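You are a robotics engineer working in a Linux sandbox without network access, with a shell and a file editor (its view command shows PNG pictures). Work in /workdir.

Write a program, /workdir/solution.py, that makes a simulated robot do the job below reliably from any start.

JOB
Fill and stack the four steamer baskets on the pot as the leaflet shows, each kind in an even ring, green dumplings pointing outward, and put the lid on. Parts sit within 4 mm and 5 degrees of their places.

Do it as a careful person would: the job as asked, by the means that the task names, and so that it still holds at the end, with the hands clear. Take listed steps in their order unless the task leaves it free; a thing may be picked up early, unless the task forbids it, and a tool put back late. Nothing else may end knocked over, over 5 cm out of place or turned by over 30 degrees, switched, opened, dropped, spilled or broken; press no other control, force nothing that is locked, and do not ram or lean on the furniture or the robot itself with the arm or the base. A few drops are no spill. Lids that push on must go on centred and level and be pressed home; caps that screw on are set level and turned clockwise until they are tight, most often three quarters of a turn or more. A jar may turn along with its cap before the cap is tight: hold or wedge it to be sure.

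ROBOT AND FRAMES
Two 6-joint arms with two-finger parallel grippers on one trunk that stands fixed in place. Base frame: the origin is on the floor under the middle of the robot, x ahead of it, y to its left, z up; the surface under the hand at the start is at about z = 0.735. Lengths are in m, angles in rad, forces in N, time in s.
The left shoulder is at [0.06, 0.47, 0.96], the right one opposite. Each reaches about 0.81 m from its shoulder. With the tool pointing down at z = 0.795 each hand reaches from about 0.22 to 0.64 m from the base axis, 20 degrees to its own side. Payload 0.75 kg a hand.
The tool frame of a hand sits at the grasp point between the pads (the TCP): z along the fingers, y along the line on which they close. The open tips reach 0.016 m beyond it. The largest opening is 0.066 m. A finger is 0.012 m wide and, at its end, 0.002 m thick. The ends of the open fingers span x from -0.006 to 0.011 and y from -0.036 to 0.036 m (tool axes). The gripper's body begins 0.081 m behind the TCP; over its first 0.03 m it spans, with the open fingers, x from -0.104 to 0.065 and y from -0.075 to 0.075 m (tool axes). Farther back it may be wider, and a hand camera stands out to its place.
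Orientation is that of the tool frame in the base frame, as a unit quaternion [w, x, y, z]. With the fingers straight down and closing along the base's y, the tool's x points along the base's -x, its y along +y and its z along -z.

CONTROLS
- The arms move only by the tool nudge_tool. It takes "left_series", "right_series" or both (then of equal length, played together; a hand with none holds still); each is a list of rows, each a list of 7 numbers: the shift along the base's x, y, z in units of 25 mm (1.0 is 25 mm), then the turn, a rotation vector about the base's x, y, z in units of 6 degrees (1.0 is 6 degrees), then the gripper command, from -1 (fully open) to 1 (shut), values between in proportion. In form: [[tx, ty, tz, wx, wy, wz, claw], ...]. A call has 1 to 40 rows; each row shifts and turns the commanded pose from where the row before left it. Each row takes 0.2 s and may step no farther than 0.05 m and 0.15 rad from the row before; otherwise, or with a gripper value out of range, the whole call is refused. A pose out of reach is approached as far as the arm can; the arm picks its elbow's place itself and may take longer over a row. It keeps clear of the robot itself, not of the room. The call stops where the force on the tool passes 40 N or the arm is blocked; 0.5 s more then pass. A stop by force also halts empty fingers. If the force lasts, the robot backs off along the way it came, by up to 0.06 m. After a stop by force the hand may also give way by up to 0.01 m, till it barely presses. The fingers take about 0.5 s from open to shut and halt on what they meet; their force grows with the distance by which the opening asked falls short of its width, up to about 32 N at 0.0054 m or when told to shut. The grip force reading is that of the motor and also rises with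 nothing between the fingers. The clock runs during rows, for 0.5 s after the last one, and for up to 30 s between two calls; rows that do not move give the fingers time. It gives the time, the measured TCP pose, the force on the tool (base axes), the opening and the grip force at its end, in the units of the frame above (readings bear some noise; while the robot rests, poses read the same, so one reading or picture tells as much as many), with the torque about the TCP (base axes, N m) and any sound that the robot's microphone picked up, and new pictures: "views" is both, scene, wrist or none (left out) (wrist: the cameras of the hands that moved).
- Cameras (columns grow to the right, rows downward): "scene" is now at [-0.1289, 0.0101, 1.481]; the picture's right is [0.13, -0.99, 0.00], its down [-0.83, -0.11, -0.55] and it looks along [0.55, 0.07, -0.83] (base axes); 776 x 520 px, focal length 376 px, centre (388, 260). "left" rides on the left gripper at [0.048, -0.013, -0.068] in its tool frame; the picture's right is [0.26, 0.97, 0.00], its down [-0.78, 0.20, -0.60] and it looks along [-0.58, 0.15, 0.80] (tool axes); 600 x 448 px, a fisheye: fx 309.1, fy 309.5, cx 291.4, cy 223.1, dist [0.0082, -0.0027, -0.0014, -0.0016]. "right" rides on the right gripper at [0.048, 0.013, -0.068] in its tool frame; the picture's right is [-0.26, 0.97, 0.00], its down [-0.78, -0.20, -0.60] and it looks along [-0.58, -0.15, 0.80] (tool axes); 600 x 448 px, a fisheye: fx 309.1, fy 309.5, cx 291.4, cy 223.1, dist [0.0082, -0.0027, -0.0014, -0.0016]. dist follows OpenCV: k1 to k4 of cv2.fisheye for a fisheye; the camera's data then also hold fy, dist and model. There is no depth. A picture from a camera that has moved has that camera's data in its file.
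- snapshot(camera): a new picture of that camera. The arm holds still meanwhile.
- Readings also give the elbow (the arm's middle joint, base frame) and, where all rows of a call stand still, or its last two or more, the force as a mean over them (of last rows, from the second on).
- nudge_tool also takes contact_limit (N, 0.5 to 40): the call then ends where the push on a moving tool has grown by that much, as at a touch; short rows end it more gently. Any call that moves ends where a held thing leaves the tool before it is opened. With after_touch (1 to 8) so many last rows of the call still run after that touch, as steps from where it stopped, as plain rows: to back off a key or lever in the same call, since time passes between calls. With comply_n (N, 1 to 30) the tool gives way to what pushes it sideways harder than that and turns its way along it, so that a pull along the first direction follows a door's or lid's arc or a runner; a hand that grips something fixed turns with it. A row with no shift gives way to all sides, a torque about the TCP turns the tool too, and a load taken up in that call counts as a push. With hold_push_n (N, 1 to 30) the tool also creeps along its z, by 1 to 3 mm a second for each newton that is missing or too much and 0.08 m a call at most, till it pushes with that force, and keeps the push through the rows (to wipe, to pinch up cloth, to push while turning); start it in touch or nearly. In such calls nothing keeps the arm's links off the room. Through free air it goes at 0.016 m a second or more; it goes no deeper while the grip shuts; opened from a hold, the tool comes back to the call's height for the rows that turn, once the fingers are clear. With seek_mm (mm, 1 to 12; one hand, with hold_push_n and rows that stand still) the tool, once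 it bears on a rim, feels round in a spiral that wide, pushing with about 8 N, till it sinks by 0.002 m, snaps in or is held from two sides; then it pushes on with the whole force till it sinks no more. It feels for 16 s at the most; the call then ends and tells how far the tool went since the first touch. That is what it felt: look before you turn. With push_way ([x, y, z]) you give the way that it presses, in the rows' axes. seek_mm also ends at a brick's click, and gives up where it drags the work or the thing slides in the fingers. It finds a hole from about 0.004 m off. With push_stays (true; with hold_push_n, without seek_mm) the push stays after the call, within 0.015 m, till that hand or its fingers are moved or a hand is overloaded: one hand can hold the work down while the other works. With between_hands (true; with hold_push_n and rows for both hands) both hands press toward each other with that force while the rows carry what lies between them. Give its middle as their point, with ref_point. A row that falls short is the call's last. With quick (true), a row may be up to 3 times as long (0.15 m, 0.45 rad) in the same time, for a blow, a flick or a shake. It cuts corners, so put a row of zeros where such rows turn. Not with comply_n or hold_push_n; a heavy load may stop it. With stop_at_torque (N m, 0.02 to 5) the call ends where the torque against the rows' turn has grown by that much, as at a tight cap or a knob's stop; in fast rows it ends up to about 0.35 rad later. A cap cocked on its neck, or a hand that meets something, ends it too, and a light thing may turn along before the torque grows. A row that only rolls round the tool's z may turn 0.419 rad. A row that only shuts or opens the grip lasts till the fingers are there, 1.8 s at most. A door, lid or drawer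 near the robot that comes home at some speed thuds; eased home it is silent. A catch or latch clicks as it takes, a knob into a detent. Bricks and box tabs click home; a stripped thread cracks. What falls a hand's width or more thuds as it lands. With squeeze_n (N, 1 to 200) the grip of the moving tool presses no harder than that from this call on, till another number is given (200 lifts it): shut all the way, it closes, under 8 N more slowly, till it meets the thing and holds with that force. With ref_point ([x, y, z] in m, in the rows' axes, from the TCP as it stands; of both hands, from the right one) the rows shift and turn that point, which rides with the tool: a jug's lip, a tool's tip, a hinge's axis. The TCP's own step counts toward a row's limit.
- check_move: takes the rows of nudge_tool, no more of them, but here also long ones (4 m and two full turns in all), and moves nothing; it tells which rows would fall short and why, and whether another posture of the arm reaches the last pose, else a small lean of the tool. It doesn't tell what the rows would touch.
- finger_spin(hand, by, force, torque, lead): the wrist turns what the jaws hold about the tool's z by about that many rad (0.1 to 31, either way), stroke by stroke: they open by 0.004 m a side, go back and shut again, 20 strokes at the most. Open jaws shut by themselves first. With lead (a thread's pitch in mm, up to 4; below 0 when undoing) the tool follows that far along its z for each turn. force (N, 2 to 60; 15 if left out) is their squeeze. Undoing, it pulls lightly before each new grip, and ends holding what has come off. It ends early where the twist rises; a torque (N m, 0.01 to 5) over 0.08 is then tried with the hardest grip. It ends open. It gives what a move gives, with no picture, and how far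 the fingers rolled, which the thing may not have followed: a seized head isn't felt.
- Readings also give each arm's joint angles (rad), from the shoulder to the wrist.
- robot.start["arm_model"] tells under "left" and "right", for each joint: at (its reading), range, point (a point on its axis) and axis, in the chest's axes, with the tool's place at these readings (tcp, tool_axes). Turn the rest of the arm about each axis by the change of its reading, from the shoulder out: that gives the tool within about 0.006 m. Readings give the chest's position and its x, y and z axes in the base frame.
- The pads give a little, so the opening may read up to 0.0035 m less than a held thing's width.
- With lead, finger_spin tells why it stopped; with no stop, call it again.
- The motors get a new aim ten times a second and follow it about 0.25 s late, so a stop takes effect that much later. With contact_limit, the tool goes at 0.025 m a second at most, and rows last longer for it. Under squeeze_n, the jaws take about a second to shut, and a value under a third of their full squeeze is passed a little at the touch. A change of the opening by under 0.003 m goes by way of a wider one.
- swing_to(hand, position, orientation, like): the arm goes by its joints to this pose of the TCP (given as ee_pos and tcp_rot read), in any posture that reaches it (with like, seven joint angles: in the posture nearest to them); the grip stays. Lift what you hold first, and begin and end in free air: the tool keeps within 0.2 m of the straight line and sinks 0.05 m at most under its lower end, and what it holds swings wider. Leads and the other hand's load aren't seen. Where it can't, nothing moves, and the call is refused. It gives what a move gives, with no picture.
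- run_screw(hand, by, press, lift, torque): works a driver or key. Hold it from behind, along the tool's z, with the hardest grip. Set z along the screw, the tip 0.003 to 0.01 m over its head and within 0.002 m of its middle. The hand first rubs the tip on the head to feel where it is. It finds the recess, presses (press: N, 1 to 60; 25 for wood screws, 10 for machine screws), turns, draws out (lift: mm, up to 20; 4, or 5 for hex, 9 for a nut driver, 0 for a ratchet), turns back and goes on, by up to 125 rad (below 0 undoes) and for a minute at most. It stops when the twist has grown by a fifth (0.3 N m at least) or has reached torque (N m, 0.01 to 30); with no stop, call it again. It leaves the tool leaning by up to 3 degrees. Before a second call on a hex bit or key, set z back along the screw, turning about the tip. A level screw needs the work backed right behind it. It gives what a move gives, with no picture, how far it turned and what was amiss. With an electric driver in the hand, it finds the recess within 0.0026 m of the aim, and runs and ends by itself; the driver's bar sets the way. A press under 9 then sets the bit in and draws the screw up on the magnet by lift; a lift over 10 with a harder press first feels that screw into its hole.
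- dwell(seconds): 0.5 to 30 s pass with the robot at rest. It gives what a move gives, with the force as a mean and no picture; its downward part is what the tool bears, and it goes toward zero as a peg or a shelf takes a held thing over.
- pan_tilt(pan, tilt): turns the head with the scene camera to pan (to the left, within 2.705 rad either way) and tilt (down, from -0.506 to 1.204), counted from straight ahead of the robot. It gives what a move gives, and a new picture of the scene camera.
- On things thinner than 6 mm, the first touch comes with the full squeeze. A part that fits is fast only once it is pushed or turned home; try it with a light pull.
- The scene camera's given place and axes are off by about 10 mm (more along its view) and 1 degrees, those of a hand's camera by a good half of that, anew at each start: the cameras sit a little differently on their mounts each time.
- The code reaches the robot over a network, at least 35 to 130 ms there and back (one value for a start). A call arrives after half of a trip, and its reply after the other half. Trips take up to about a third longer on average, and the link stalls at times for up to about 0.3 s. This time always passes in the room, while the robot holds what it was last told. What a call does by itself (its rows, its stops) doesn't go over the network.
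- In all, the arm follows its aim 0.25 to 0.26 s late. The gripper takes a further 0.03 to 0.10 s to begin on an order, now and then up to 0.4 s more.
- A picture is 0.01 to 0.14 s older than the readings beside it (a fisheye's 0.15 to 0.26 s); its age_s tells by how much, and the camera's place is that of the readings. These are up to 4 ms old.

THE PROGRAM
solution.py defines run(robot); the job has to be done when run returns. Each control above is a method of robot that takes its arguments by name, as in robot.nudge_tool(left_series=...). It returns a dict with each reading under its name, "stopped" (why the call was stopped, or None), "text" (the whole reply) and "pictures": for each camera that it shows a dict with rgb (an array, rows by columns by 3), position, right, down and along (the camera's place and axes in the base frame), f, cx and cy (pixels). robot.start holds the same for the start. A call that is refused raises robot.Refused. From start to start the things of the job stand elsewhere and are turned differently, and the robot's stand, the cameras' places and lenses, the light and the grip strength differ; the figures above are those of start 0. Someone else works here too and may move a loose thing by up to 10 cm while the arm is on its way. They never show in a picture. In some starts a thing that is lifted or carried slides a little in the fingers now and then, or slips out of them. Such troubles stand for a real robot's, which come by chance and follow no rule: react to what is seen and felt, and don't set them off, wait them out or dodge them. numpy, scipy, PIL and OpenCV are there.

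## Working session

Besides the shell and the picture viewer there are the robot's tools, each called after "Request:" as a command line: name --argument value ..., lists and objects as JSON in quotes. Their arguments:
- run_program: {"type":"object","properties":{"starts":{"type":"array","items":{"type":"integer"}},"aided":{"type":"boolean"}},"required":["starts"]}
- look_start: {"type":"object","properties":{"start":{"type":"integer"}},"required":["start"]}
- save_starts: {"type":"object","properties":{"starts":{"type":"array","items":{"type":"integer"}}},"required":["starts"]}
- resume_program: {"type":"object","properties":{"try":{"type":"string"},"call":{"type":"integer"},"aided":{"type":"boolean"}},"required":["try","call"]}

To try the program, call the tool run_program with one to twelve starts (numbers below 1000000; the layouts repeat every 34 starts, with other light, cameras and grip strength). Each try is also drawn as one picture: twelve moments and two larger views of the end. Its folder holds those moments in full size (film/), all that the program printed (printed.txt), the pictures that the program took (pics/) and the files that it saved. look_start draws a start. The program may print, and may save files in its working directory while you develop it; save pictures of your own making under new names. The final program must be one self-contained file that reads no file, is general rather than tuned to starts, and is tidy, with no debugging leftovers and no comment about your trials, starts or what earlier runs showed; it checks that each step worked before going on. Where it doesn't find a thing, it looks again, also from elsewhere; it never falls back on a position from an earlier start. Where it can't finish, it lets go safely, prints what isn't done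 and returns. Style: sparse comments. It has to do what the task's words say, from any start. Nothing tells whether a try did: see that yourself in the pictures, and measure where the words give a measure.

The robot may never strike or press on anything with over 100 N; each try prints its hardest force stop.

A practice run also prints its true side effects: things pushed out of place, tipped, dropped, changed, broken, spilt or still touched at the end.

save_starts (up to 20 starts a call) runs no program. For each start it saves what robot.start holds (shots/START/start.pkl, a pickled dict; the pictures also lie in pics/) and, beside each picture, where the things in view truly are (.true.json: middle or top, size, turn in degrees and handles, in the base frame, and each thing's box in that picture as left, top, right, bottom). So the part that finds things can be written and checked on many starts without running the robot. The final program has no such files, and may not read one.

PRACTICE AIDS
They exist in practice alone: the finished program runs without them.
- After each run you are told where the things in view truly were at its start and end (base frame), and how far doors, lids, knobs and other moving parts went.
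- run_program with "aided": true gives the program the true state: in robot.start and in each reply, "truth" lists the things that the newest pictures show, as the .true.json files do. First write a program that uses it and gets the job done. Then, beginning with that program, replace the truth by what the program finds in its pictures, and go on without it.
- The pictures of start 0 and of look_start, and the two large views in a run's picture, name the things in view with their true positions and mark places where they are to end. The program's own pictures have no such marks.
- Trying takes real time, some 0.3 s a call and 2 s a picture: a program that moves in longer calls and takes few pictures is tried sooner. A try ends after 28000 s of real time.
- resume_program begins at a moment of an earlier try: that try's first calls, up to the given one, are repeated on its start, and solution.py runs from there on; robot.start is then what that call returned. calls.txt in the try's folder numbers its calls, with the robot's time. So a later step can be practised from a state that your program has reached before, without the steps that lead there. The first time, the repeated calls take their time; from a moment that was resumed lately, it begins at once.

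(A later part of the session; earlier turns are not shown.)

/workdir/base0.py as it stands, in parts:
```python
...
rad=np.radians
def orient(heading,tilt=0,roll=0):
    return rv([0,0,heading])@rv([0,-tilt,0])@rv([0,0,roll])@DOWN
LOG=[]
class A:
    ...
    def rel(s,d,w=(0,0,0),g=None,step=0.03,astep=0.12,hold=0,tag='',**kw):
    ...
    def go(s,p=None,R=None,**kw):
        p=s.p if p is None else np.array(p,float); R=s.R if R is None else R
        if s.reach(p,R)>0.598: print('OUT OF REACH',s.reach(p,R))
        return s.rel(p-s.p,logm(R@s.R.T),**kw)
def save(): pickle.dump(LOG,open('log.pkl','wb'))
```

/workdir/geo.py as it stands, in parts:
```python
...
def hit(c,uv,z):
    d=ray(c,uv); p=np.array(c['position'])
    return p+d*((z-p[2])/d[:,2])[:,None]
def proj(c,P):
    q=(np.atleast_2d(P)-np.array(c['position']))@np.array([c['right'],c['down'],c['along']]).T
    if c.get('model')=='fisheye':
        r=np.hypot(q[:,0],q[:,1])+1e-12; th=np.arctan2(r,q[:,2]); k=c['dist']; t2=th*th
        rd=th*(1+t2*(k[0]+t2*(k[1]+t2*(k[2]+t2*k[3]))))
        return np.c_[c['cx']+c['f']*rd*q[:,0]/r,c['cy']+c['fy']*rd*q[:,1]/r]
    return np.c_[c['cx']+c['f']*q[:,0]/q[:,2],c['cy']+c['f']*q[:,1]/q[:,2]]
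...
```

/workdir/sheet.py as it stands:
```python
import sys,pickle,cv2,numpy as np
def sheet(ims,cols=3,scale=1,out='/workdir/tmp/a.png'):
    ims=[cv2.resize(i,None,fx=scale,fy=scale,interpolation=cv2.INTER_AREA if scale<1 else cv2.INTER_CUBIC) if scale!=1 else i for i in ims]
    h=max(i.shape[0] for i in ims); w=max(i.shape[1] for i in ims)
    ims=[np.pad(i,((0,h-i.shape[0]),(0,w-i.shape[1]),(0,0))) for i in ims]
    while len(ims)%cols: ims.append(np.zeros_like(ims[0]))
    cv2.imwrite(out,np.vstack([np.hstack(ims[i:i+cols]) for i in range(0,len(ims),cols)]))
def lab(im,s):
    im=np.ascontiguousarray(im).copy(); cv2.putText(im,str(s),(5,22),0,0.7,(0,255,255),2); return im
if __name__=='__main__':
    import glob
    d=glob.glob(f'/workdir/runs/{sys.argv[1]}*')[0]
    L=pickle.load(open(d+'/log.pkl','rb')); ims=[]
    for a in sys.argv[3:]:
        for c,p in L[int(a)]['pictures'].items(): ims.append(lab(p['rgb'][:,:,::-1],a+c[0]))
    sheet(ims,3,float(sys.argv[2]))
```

```bash
cd /workdir; cat > an2.py <<'EOF'
from geo import *; from sheet import *
L=pickle.load(open('runs/005_start0/log.pkl','rb'))
ims=[]
def crop(p,P,half=0.035,n=300):
    c=np.array(p['position']); a=np.array(P)-c; D=np.linalg.norm(a); a/=D
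    r=np.cross(a,[0,0,1]); r/=np.linalg.norm(r); d=np.cross(a,r)
    g=np.linspace(-half,half,n); X,Y=np.meshgrid(g,g)
    uv=proj(p,(np.array(P)+X[...,None]*r+Y[...,None]*d).reshape(-1,3)).reshape(n,n,2).astype(np.float32)
    im=cv2.remap(p['rgb'][:,:,::-1].copy(),uv[...,0],uv[...,1],cv2.INTER_CUBIC)
    return np.clip(255*(im/255.)**0.7*1.1,0,255).astype(np.uint8)
for i,uv in [(95,(273,118)),(96,None),(97,(295,122)),(97,(298,245)),(105,(510,30)),(87,(48,42)),(95,(220,272)),(97,(103,165)),(105,(298,215)),(100,(286,135)),(97,(560,85)),(100,(252,258)),(100,(25,205)),(97,(438,82)),(87,(442,55))]:
    p=L[i]['pictures']['right']
    if uv is None:
        im=p['rgb'].astype(int); m=((im[...,1]>im[...,0]*1.2)&(im[...,1]>im[...,2]*1.5)).astype(np.uint8)
        n,l,s,c=cv2.connectedComponentsWithStats(m); uv=c[1+np.argmax(s[1:,4])]
    ims.append(lab(crop(p,hit(p,uv,0.762)[0]),i))
sheet(ims,5)
for o in L[87:]:
    for t in o.get('truth',[]):
        if 'lid' in t['name'] or 'purse' in t['name']: print(t)
EOF
python3 an2.py | sort | uniq | cut -c1-170 | head -30; python3 -c "
import pickle
L=pickle.load(open('/workdir/runs/005_start0/log.pkl','rb'))
for i in (95,105,112): print(len(L[i]['truth']),[t['name'] for t in L[i]['truth']] if isinstance(L[i]['truth'],list) else L[i]['truth'])
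"; ls runs/005_start0/pics | head -12
```

```text
16 ['steamer pot', 'bamboo steamer basket', 'frozen white bun', 'frozen white bun', 'frozen white bun', 'bamboo steamer basket', 'frozen yellow corn cone', 'frozen yellow corn cone', 'frozen yellow corn cone', 'frozen yellow corn cone', 'bamboo steamer basket', 'frozen green dumpling', 'frozen green dumpling', 'frozen green dumpling', 'frozen green dumpling', 'bamboo steamer basket']
16 ['steamer pot', 'bamboo steamer basket', 'frozen white bun', 'frozen white bun', 'frozen white bun', 'bamboo steamer basket', 'frozen yellow corn cone', 'frozen yellow corn cone', 'frozen yellow corn cone', 'frozen yellow corn cone', 'bamboo steamer basket', 'frozen green dumpling', 'frozen green dumpling', 'frozen green dumpling', 'frozen green dumpling', 'bamboo steamer basket']
16 ['steamer pot', 'bamboo steamer basket', 'frozen white bun', 'frozen white bun', 'frozen white bun', 'bamboo steamer basket', 'frozen yellow corn cone', 'frozen yellow corn cone', 'frozen yellow corn cone', 'frozen yellow corn cone', 'bamboo steamer basket', 'frozen green dumpling', 'frozen green dumpling', 'frozen green dumpling', 'frozen green dumpling', 'bamboo steamer basket']
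000_left.json
000_left.png
000_right.json
000_right.png
000_scene.json
000_scene.png
002_right.json
002_right.png
101_right.json
101_right.png
103_right.json
103_right.png
```

View /workdir/tmp/a.png

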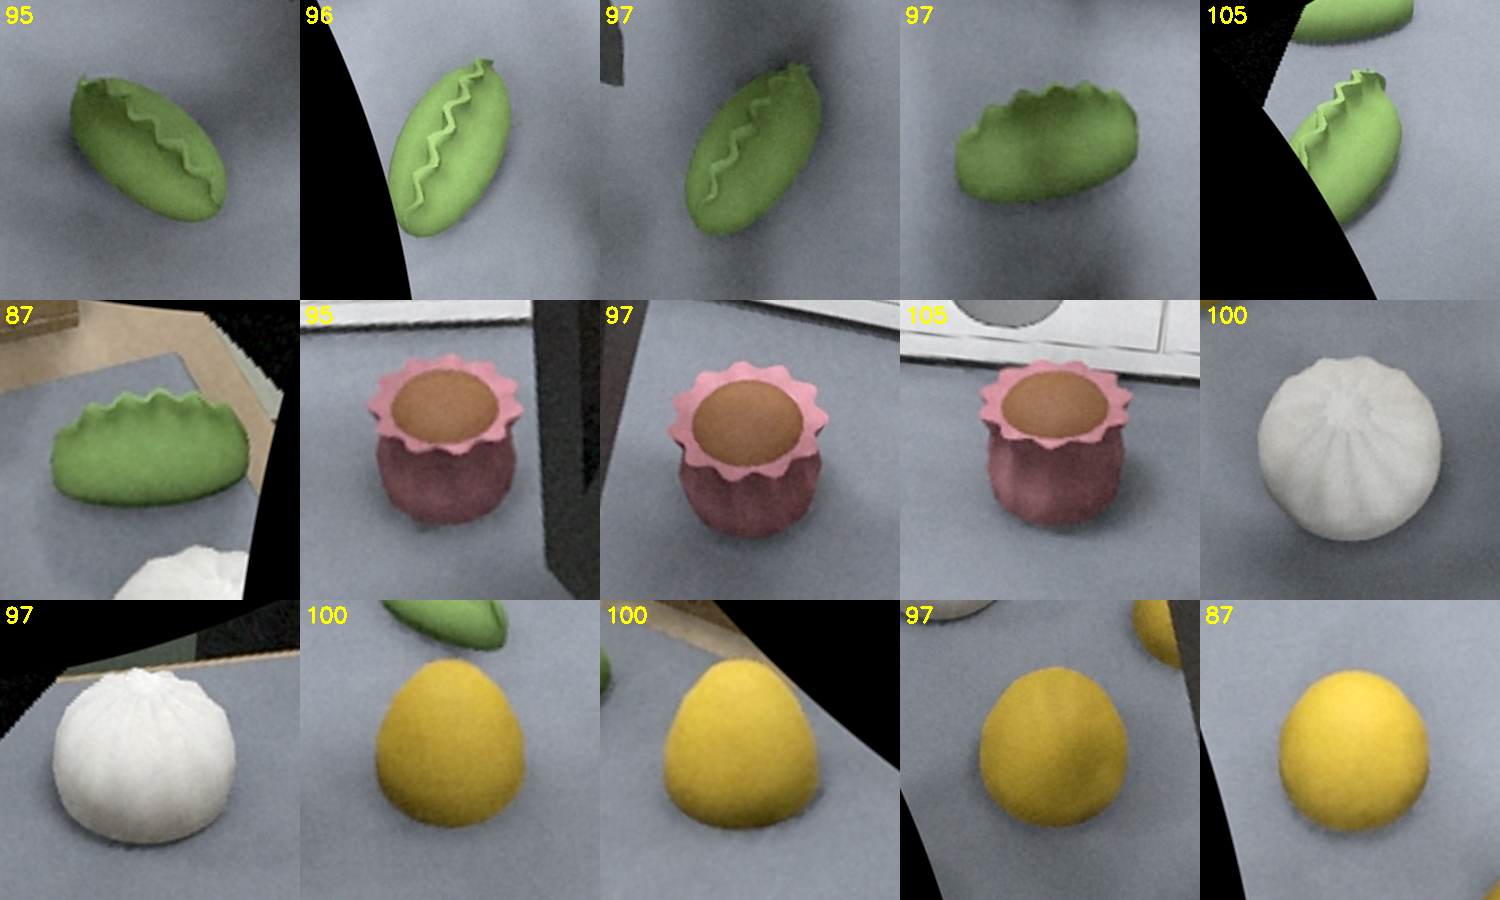

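```bash
cd /workdir; cat > an3.py <<'EOF'
from geo import *; from sheet import *
L=pickle.load(open('runs/005_start0/log.pkl','rb'))
def boost(im): return np.clip(255*(cv2.GaussianBlur(im[:,:,::-1].astype(np.float32),(0,0),0.7)/70.)**0.8,0,255).astype(np.uint8)
ims=[boost(L[i]['pictures']['right']['rgb']) for i in (87,89)]
sheet(ims,2,1.5)
ims=[]
for i,c in ((107,(255,325)),(108,(245,365)),(110,(350,270)),(113,(560,120)),(112,(520,120)),(115,(520,150))):
    im=L[i]['pictures']['left']['rgb'][:,:,::-1]; x=min(c[0],510); y=min(c[1],360); ims.append(im[y-88:y+88,x-90:x+90])
sheet(ims,3,3,'tmp/b.png')
EOF
python3 an3.py
```

```text
(no output)
```

View /workdir/tmp/a.png

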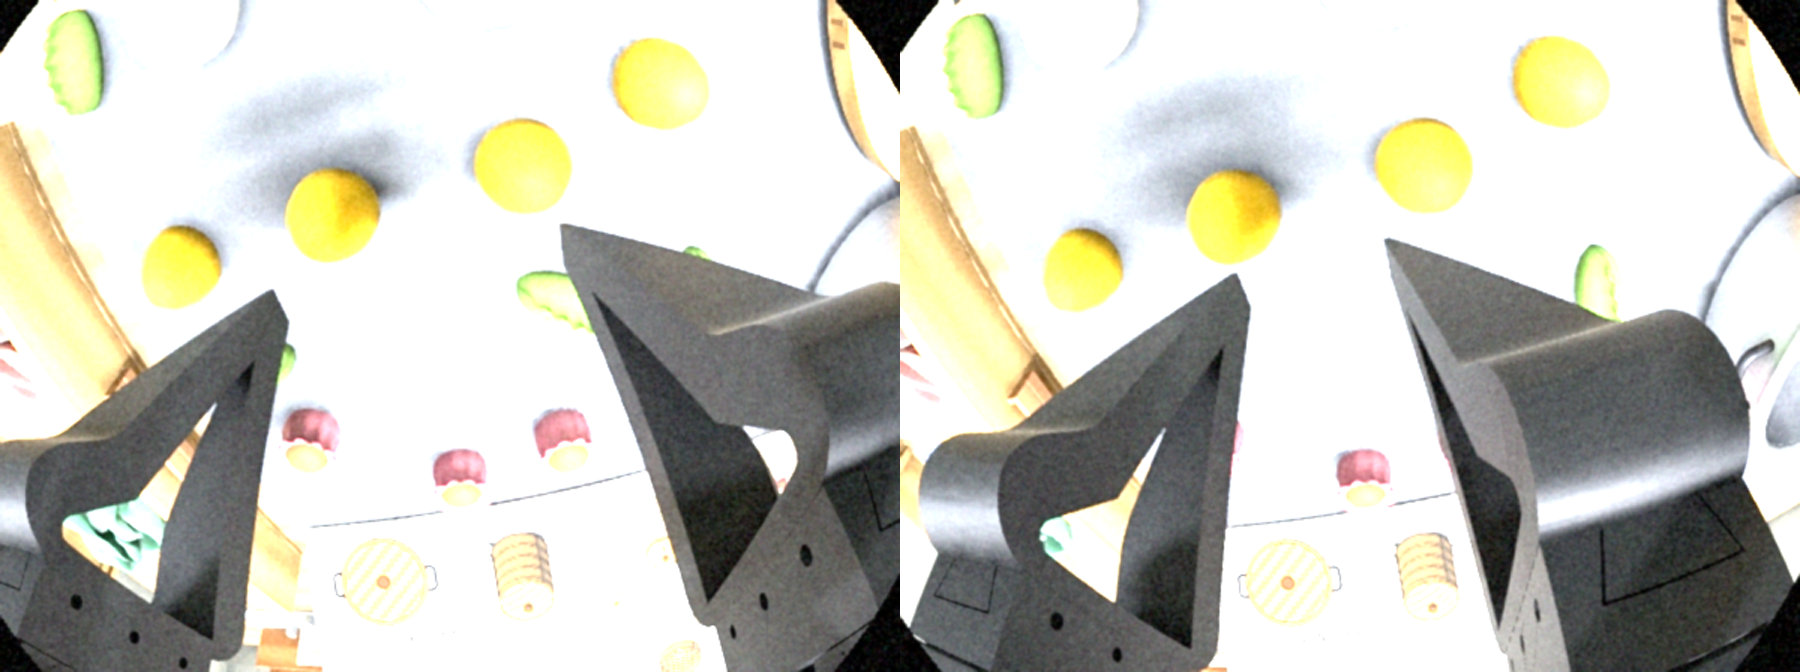

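```bash
cd /workdir; cat > eng.py <<'EOF'
from kin import *
import cv2, pickle
from sheet import sheet, lab
class View:
    def __init__(s,pic):
        s.rgb=pic['rgb']; s.pos=np.array(pic['position'],float)
        s.R=Rot.from_matrix(np.array([pic['right'],pic['down'],pic['along']]).T).as_matrix()
        s.f=np.array([pic['f'],pic.get('fy',pic['f'])]); s.c=np.array([pic['cx'],pic['cy']]); s.k=pic.get('dist')
        s.log=np.log(cv2.GaussianBlur(s.rgb.astype(np.float32),(0,0),0.8)+10)
    def pix(s,q):
        if s.k is None: return s.c+s.f*q[...,:2]/q[...,2:]
        r=np.hypot(q[...,0],q[...,1])+1e-12; th=np.arctan2(r,q[...,2]); t2=np.minimum(th*th,2); k=s.k
        return s.c+s.f*q[...,:2]*(th*(1+t2*(k[0]+t2*(k[1]+t2*(k[2]+t2*k[3]))))/r)[...,None]
    def project(s,P): return s.pix((P-s.pos)@s.R)
    def cray(s,uv):
        m=(np.asarray(uv,float)-s.c)/s.f
        if s.k is None:
            d=np.concatenate([m,np.ones_like(m[...,:1])],-1); return d/np.linalg.norm(d,axis=-1,keepdims=True)
        rd=np.linalg.norm(m,axis=-1,keepdims=True)+1e-12; th=rd.copy(); k=s.k
        for _ in range(5):
            t2=th*th; th=rd/(1+t2*(k[0]+t2*(k[1]+t2*(k[2]+t2*k[3]))))
        return np.concatenate([m/rd*np.sin(th),np.cos(th)],-1)
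    def ray(s,uv): return s.cray(uv)@s.R.T
    def hit(s,uv,z):
        d=s.ray(uv); return s.pos+d*(z-s.pos[2])/d[...,2:]
def samp(img,uv): return cv2.remap(img,uv[...,0].astype(np.float32),uv[...,1].astype(np.float32),cv2.INTER_LINEAR,borderMode=cv2.BORDER_REPLICATE)
def circle(r,z,n=120):
    a=np.arange(n)*2*np.pi/n; return np.c_[r*np.cos(a),r*np.sin(a),np.full(n,z)]
def draw(v,pts,scale=2,cols=None):
    im=cv2.resize(np.clip(255*(v.rgb[:,:,::-1]/255.)**0.8,0,255).astype(np.uint8),None,fx=scale,fy=scale,interpolation=cv2.INTER_CUBIC)
    for i,P in enumerate(pts):
        c=[(255,0,255),(255,255,0),(0,0,255),(0,255,0),(255,0,0),(0,255,255)][i%6]
        for p in P:
            if np.all(np.abs(p)<3000): cv2.circle(im,(int(round(((p[0]+.5)*scale-.5)*4)),int(round(((p[1]+.5)*scale-.5)*4))),4,c,-1,cv2.LINE_AA,2)
    return im
EOF
cat > an4.py <<'EOF'
from eng import *
L=pickle.load(open('runs/005_start0/log.pkl','rb'))
ims=[]
for i in (107,108):
    v=View(L[i]['pictures']['left'])
    P=[]
    for c in [(0.378,0.387),(0.378,0.207),(0.604,0.42)]:
        c=np.r_[c,0]; P+=[v.project(c+circle(0.08,0.802)),v.project(c+circle(0.074,0.802)),v.project(c+circle(0.08,0.747))]
    ims.append(draw(v,P,1.5))
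for i in (112,115):
    v=View(L[i]['pictures']['left'])
    P=[]
    for c in [(0.542,0.025)]:
        c=np.r_[c,0]; P+=[v.project(c+circle(0.082,0.822)),v.project(c+circle(0.072,0.822)),v.project(c+circle(0.075,0.747))]
    ims.append(draw(v,P,1.5))
sheet(ims,2)
EOF
python3 an4.py
```

```text
(no output)
```

View /workdir/tmp/a.png

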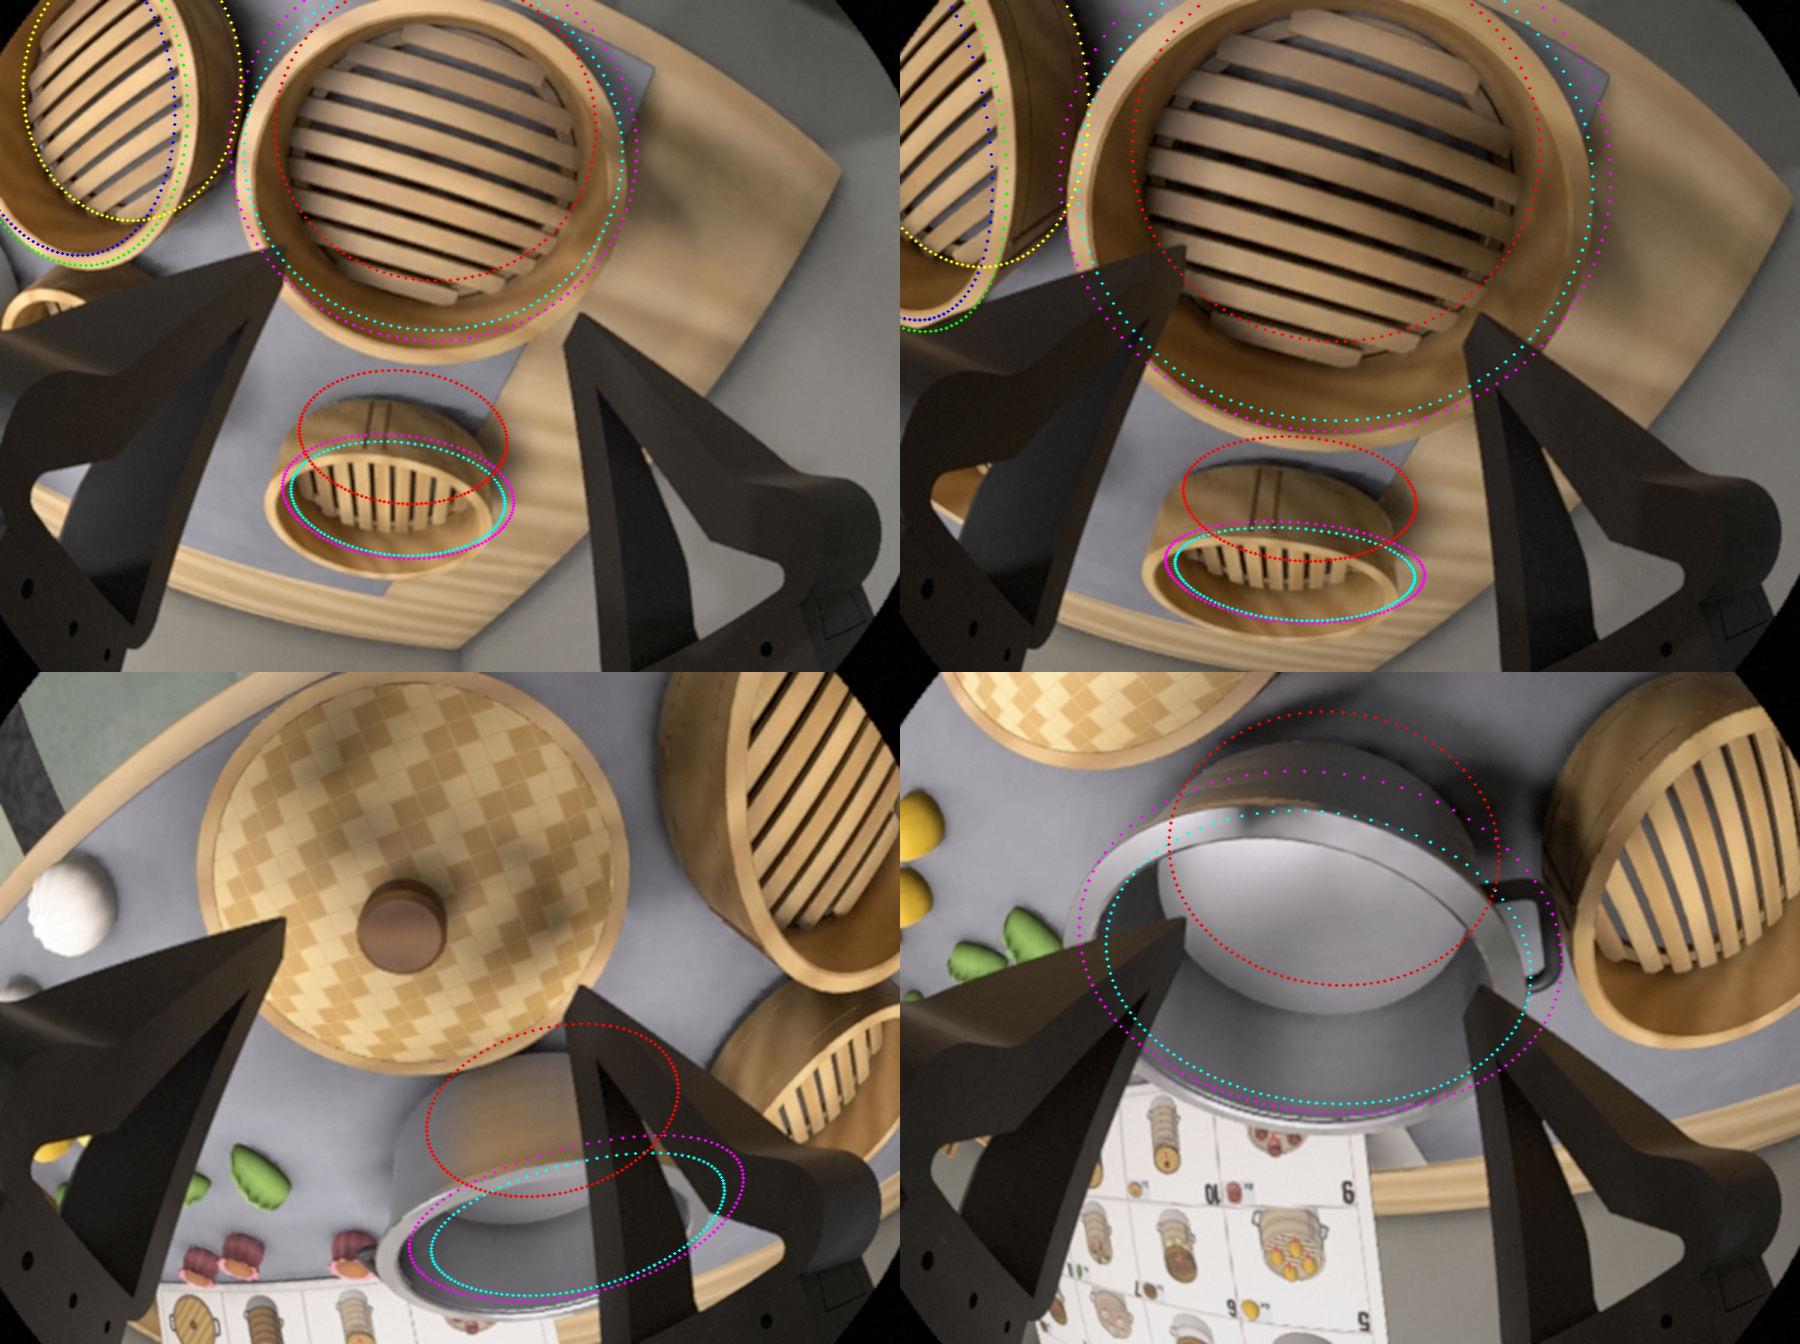

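```bash
cd /workdir; cat base0.py > solution.py; cat >> solution.py <<'EOF'
def snap(robot,cam,tag):
    o=robot.snapshot(camera=cam); o['tag']=tag; o['side']=None; LOG.append(o); print(len(LOG)-1,tag)
def run(robot):
    L=A(robot,'left'); Rr=A(robot,'right')
    Rr.go([0.36,-0.14,0.97],orient(1.3,rad(48)),hold=1)
    L.go([0.38,0.02,1.0],orient(0),hold=1); snap(robot,'right','fing')
    L.go([0.38,0.02,1.0],orient(-1.8),hold=1); snap(robot,'right','fing')
    L.go([0.31,0.21,0.88],orient(-1.57),hold=1)
    L.go([0.304,0.207,0.83],orient(-1.57),hold=1,views='wrist')
    L.go([0.304,0.207,0.785],orient(-1.57),hold=1,views='wrist')
    L.rel([0,0,0],g=1,hold=4,views='wrist')
    L.rel([0,0,0.1],hold=3,views='wrist')
    L.go([0.31,0.09,1.0],orient(-1.57),hold=3,views='wrist'); snap(robot,'right','basket')
    L.go([0.31,0.06,1.04],orient(-1.57),hold=3); snap(robot,'right','basket')
    L.go([0.31,0.06,1.0],orient(-1.57),hold=3); snap(robot,'right','basket')
    Rr.go([0.36,-0.25,1.0],orient(0.5,0),hold=1)
    L.go([0.304,0.387,0.90],orient(-1.57),hold=3,views='wrist')
    L.go([0.304,0.387,0.86],orient(-1.57),hold=3,views='wrist')
    L.rel([0,0,-0.03],hold=3,views='wrist',step=0.005)
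    L.rel([0,0,0],g=0,hold=3,views='wrist')
    L.rel([0,0,0.08],g=-1,hold=1,views='wrist')
    h=np.arctan2(0.025-0.47,0.542-0.06); u=np.array([np.cos(h),np.sin(h),0]); g=np.array([0.542,0.025,0])-0.07*u
    L.go(g+[0,0,0.9],orient(h+1.57),hold=1)
    L.go(g+[0,0,0.85],orient(h+1.57),hold=1,views='wrist')
    L.go(g+[0,0,0.80],orient(h+1.57),hold=1,views='wrist')
    L.rel([0,0,0],g=1,hold=4,views='wrist')
    L.rel([0,0,0.12],hold=3,views='both',step=0.01)
    L.rel([-0.164,0.165,0],hold=3,views='both',step=0.015)
    L.rel([0,0,-0.12],hold=3,views='wrist',step=0.01)
    L.rel([0,0,0],g=-0.3,hold=3,views='wrist')
    L.rel([0,0,0.12],hold=3,views='both')
    save()
EOF
```

```text
(no output)
```

Request:
run_program --starts '[0]' --aided true

```text
start 0: the program ran to its end; ended at 55 s after 31 calls; force stops 2, the hardest at 40 N; side effects: none; picture: runs/006_start0/film.png
truly, at the start (base frame, m): steamer pot middle [0.542, 0.025, 0.784], turned -90.0 degrees; bamboo steamer basket middle [0.378, 0.387, 0.774], turned -90.0 degrees; frozen white bun middle [0.31, -0.122, 0.763], turned -3.0 degrees; frozen white bun middle [0.34, -0.215, 0.763], turned -9.0 degrees; frozen white bun middle [0.318, -0.324, 0.763], turned -83.0 degrees; bamboo steamer basket middle [0.378, 0.207, 0.774], turned -53.0 degrees; frozen yellow corn cone middle [0.395, -0.153, 0.764], turned -81.0 degrees; frozen yellow corn cone middle [0.42, -0.215, 0.764], turned -2.0 degrees; frozen yellow corn cone middle [0.42, -0.295, 0.764], turned -9.0 degrees; frozen yellow corn cone middle [0.42, -0.375, 0.764], turned -3.0 degrees; bamboo steamer basket middle [0.604, 0.42, 0.774], turned -166.0 degrees; frozen green dumpling middle [0.5, -0.135, 0.761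], turned 8.0 degrees; frozen green dumpling middle [0.489, -0.206, 0.761], turned -126.0 degrees; frozen green dumpling middle [0.309, -0.383, 0.761], turned -13.0 degrees; frozen green dumpling middle [0.488, -0.368, 0.761], turned 101.0 degrees; bamboo steamer basket middle [0.556, 0.207, 0.774], turned 21.0 degrees
truly, at the end (base frame, m): steamer pot middle [0.541, 0.028, 0.784], turned -88.0 degrees; bamboo steamer basket middle [0.38, 0.389, 0.774], turned -91.0 degrees; frozen white bun middle [0.31, -0.122, 0.763], turned -3.0 degrees; frozen white bun middle [0.34, -0.215, 0.763], turned -9.0 degrees; frozen white bun middle [0.318, -0.324, 0.763], turned -83.0 degrees; bamboo steamer basket middle [0.381, 0.396, 0.827], turned -41.0 degrees; frozen yellow corn cone middle [0.395, -0.153, 0.764], turned -81.0 degrees; frozen yellow corn cone middle [0.42, -0.215, 0.764], turned -2.0 degrees; frozen yellow corn cone middle [0.42, -0.295, 0.764], turned -9.0 degrees; frozen yellow corn cone middle [0.42, -0.375, 0.764], turned -3.0 degrees; bamboo steamer basket middle [0.604, 0.42, 0.774], turned -166.0 degrees; frozen green dumpling middle [0.5, -0.135, 0.761], turned 8.0 degrees; frozen green dumpling middle [0.489, -0.206, 0.761], turned -126.0 degrees; frozen green dumpling middle [0.309, -0.383, 0.761], turned -13.0 degrees; frozen green dumpling middle [0.488, -0.368, 0.761], turned 101.0 degrees; bamboo steamer basket middle [0.555, 0.206, 0.774], turned 22.0 degrees
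0.3112 0.0588 0.9948] rerr [ 0.7  0.2 -0. ] F [4.8, -6.6, 0.6] w 0.0061 32.0  
15 basket
16  r t 25.6 d [  -0.1 -110.6   26.4] got [  -2.9 -111.6   22.8] p [ 0.3572 -0.251   0.9964] rerr [-0.3  0.3  0.1] F [-4.7, -2.4, -2.2] w 0.066 0.1  
17  l t 29.2 d [ -7.2 328.2 -94.8] got [ -9.5 327.  -86.9] p [0.3017 0.3858 0.9079] rerr [-1.3  0.5  0.1] F [4.8, -2.1, -0.6] w 0.0061 32.3  
18  l t 30.7 d [  2.3   1.2 -47.9] got [  3.5   1.  -42.7] p [0.3052 0.3868 0.8652] rerr [-0.5 -1.  -0. ] F [1.6, 0.0, 2.3] w 0.0061 32.1  
19  l t 33.1 d [  0.   0. -30.] got [  1.8  -1.4 -24.6] p [0.307  0.3854 0.8406] rerr [-0.2 -0.6 -0.2] F [-7.2, 0.4, 29.4] w 0.0065 32.0  
20  l t 34.6 d [0. 0. 0.] got [-1.3  1.8 -6.1] p [0.3057 0.3872 0.8345] rerr [ 0.1  0.6 -0. ] F [1.8, -0.7, 2.0] w 0.0334 0.0  
21  l t 36.0 d [ 0.  0. 80.] got [-5.6  1.9 73. ] p [0.3001 0.3891 0.9075] rerr [ 0.6  1.2 -0. ] F [-0.3, 0.3, -3.8] w 0.066 0.1  
OUT OF REACH 0.6025011309660376
22  l t 40.5 d [ 190.5 -316.6   -7.5] got [ 190.5 -310.5   -8.7] p [0.4906 0.0786 0.8988] rerr [ 1.9  1.2 -2.7] F [-4.7, 5.0, -0.2] w 0.066 0.2  
23  l t 41.7 d [ -0.   -6.1 -48.8] got [ -1.2  -2.3 -63.5] p [0.4894 0.0763 0.8353] rerr [1.2 1.  0.1] F [11.4, -10.4, -1.6] w 0.066 0.0  
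24  l t 42.8 d [  1.2  -3.8 -35.3] got [ -0.4  -3.4 -32.4] p [0.489  0.0729 0.8029] rerr [-0.   0.1  0.1] F [10.0, -9.1, -1.6] w 0.066 0.0  
25  l t 44.8 d [0. 0. 0.] got [-2.3 -4.9  1.1] p [0.4867 0.068  0.804 ] rerr [-0.5 -0.5 -0.9] F [6.5, -5.5, -0.1] w 0.0058 31.7  
26  l t 47.7 d [  0.   0. 120.] got [ -0.2   4.4 104.5] p [0.4865 0.0724 0.9085] rerr [1.1 1.1 0.8] F [-4.9, 7.1, -7.6] w 0.0054 32.0  
27  l t 48.8 d [-164.  165.    0.] got [-15.5  15.8 -86.4] p [0.471  0.0882 0.8221] rerr [5.8 6.5 0.2] F [-4.3, 3.3, -9.6] w 0.0054 32.5 stopped in row 3 (left hand): the force on the tool passed its limit at 40 N (the readings are from after the stop); the commanded pose is now the measured one 
28  l t 51.7 d [   0.    0. -120.] got [ 15.4 -17.2 -33.3] p [0.4864 0.071  0.7888] rerr [-5.  -5.  -0.4] F [0.2, -0.9, 6.1] w 0.0054 31.1 stopped in row 12 (left hand): the force on the tool passed its limit at 40 N (the readings are from after the stop); the commanded pose is now the measured one 
29  l t 53.2 d [0. 0. 0.] got [-1.8  2.4 -4.8] p [0.4846 0.0734 0.784 ] rerr [0.4 0.4 0.1] F [4.8, -5.1, 0.8] w 0.043 0.0  
30  l t 54.6 d [  0.   0. 120.] got [-0.8  0.3 98.5] p [0.4838 0.0737 0.8825] rerr [ 0.1  0.  -0.3] F [-6.3, 6.2, -0.5] w 0.043 0.1
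```

```bash
cd /workdir; d=$(ls -d runs/* | tail -1); echo $d; cut -c1-170 $d/printed.txt
```

```text
runs/006_start0
0  r t 3.4 d [ 14.3  94.5 -89.9] got [ 14.4  95.1 -86.3] p [ 0.3601 -0.1394  0.9736] rerr [0.6 0.2 0.7] F [0.3, 0.0, 2.3] w 0.066 0.1  
OUT OF REACH 0.6020797289396147
1  l t 5.0 d [ 97.2 -37.4 -58.3] got [ 97.  -35.6 -58.4] p [0.3798 0.0218 0.9999] rerr [-0.   0.  -0.1] F [-6.3, 9.5, -4.5] w 0.066 0.1  
2 fing
OUT OF REACH 0.6020797289396147
3  l t 8.8 d [ 0.2 -1.8  0.1] got [-0.3 -3.2 -4.1] p [0.3795 0.0186 0.9958] rerr [0.5 1.9 0.4] F [0.4, -2.4, -0.5] w 0.066 0.0  
4 fing
5  l t 9.6 d [ -69.5  191.4 -115.8] got [ -1.1   2.  -10.7] p [0.3784 0.0206 0.9851] rerr [  1.3   2.8 -13. ] F [7.4, -10.6, 1.1] w 0.066 0.1  
6  l t 12.2 d [ -74.4  186.4 -155.1] got [ -76.4  189.9 -141. ] p [0.302  0.2105 0.8441] rerr [-0.2 -0.9  0.1] F [3.7, -4.3, -1.7] w 0.066 0.0  
7  l t 13.4 d [  2.   -3.5 -59.1] got [  3.2  -4.7 -51.9] p [0.3052 0.2058 0.7922] rerr [-1.  -0.6 -0.1] F [0.8, -0.9, 1.6] w 0.066 0.0  
8  l t 15.3 d [0. 0. 0.] got [-0.4  0.3 -1.7] p [0.3048 0.2061 0.7905] rerr [ 0.1 -0.1 -0.4] F [0.5, -2.0, 3.3] w 0.0065 31.1  
9  l t 17.3 d [  0.   0. 100.] got [-3.6  3.2 89.1] p [0.3012 0.2093 0.8796] rerr [1.2 1.2 0.2] F [-0.2, -0.3, -5.0] w 0.0061 32.1  
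10  l t 19.6 d [   8.8 -119.3  120.4] got [  12.5 -121.4  126. ] p [0.3137 0.0879 1.0056] rerr [-0.4 -0.6  0.4] F [-4.4, 6.5, -3.7] w 0.0061 32.0  
11 basket
12  l t 21.2 d [ -3.7 -27.9  34.4] got [ -2.8 -28.9  34.3] p [0.3109 0.059  1.0399] rerr [ 0.1 -0.2 -0. ] F [-4.6, 7.8, -5.4] w 0.0061 31.5  
13 basket
14  l t 22.8 d [ -0.9   1.  -39.9] got [  0.3  -0.2 -45.1] p [0.3112 0.0588 0.9948] rerr [ 0.7  0.2 -0. ] F [4.8, -6.6, 0.6] w 0.0061 32.0  
15 basket
16  r t 25.6 d [  -0.1 -110.6   26.4] got [  -2.9 -111.6   22.8] p [ 0.3572 -0.251   0.9964] rerr [-0.3  0.3  0.1] F [-4.7, -2.4, -2.2] w 0.066 0.1  
17  l t 29.2 d [ -7.2 328.2 -94.8] got [ -9.5 327.  -86.9] p [0.3017 0.3858 0.9079] rerr [-1.3  0.5  0.1] F [4.8, -2.1, -0.6] w 0.0061 32.3  
18  l t 30.7 d [  2.3   1.2 -47.9] got [  3.5   1.  -42.7] p [0.3052 0.3868 0.8652] rerr [-0.5 -1.  -0. ] F [1.6, 0.0, 2.3] w 0.0061 32.1  
19  l t 33.1 d [  0.   0. -30.] got [  1.8  -1.4 -24.6] p [0.307  0.3854 0.8406] rerr [-0.2 -0.6 -0.2] F [-7.2, 0.4, 29.4] w 0.0065 32.0  
20  l t 34.6 d [0. 0. 0.] got [-1.3  1.8 -6.1] p [0.3057 0.3872 0.8345] rerr [ 0.1  0.6 -0. ] F [1.8, -0.7, 2.0] w 0.0334 0.0  
21  l t 36.0 d [ 0.  0. 80.] got [-5.6  1.9 73. ] p [0.3001 0.3891 0.9075] rerr [ 0.6  1.2 -0. ] F [-0.3, 0.3, -3.8] w 0.066 0.1  
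OUT OF REACH 0.6025011309660376
22  l t 40.5 d [ 190.5 -316.6   -7.5] got [ 190.5 -310.5   -8.7] p [0.4906 0.0786 0.8988] rerr [ 1.9  1.2 -2.7] F [-4.7, 5.0, -0.2] w 0.066 0.2  
23  l t 41.7 d [ -0.   -6.1 -48.8] got [ -1.2  -2.3 -63.5] p [0.4894 0.0763 0.8353] rerr [1.2 1.  0.1] F [11.4, -10.4, -1.6] w 0.066 0.0  
24  l t 42.8 d [  1.2  -3.8 -35.3] got [ -0.4  -3.4 -32.4] p [0.489  0.0729 0.8029] rerr [-0.   0.1  0.1] F [10.0, -9.1, -1.6] w 0.066 0.0  
25  l t 44.8 d [0. 0. 0.] got [-2.3 -4.9  1.1] p [0.4867 0.068  0.804 ] rerr [-0.5 -0.5 -0.9] F [6.5, -5.5, -0.1] w 0.0058 31.7  
26  l t 47.7 d [  0.   0. 120.] got [ -0.2   4.4 104.5] p [0.4865 0.0724 0.9085] rerr [1.1 1.1 0.8] F [-4.9, 7.1, -7.6] w 0.0054 32.0  
27  l t 48.8 d [-164.  165.    0.] got [-15.5  15.8 -86.4] p [0.471  0.0882 0.8221] rerr [5.8 6.5 0.2] F [-4.3, 3.3, -9.6] w 0.0054 32.5 stopped in row 3 (left hand): the
28  l t 51.7 d [   0.    0. -120.] got [ 15.4 -17.2 -33.3] p [0.4864 0.071  0.7888] rerr [-5.  -5.  -0.4] F [0.2, -0.9, 6.1] w 0.0054 31.1 stopped in row 12 (left hand): 
29  l t 53.2 d [0. 0. 0.] got [-1.8  2.4 -4.8] p [0.4846 0.0734 0.784 ] rerr [0.4 0.4 0.1] F [4.8, -5.1, 0.8] w 0.043 0.0  
30  l t 54.6 d [  0.   0. 120.] got [-0.8  0.3 98.5] p [0.4838 0.0737 0.8825] rerr [ 0.1  0.  -0.3] F [-6.3, 6.2, -0.5] w 0.043 0.1  
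```

```bash
cd /workdir; python3 sheet.py 006 0.9 2 4 8 9 11 13; cp tmp/a.png tmp/b.png; python3 sheet.py 006 0.9 15 18 19 21 25 26 
```

```text
(no output)
```

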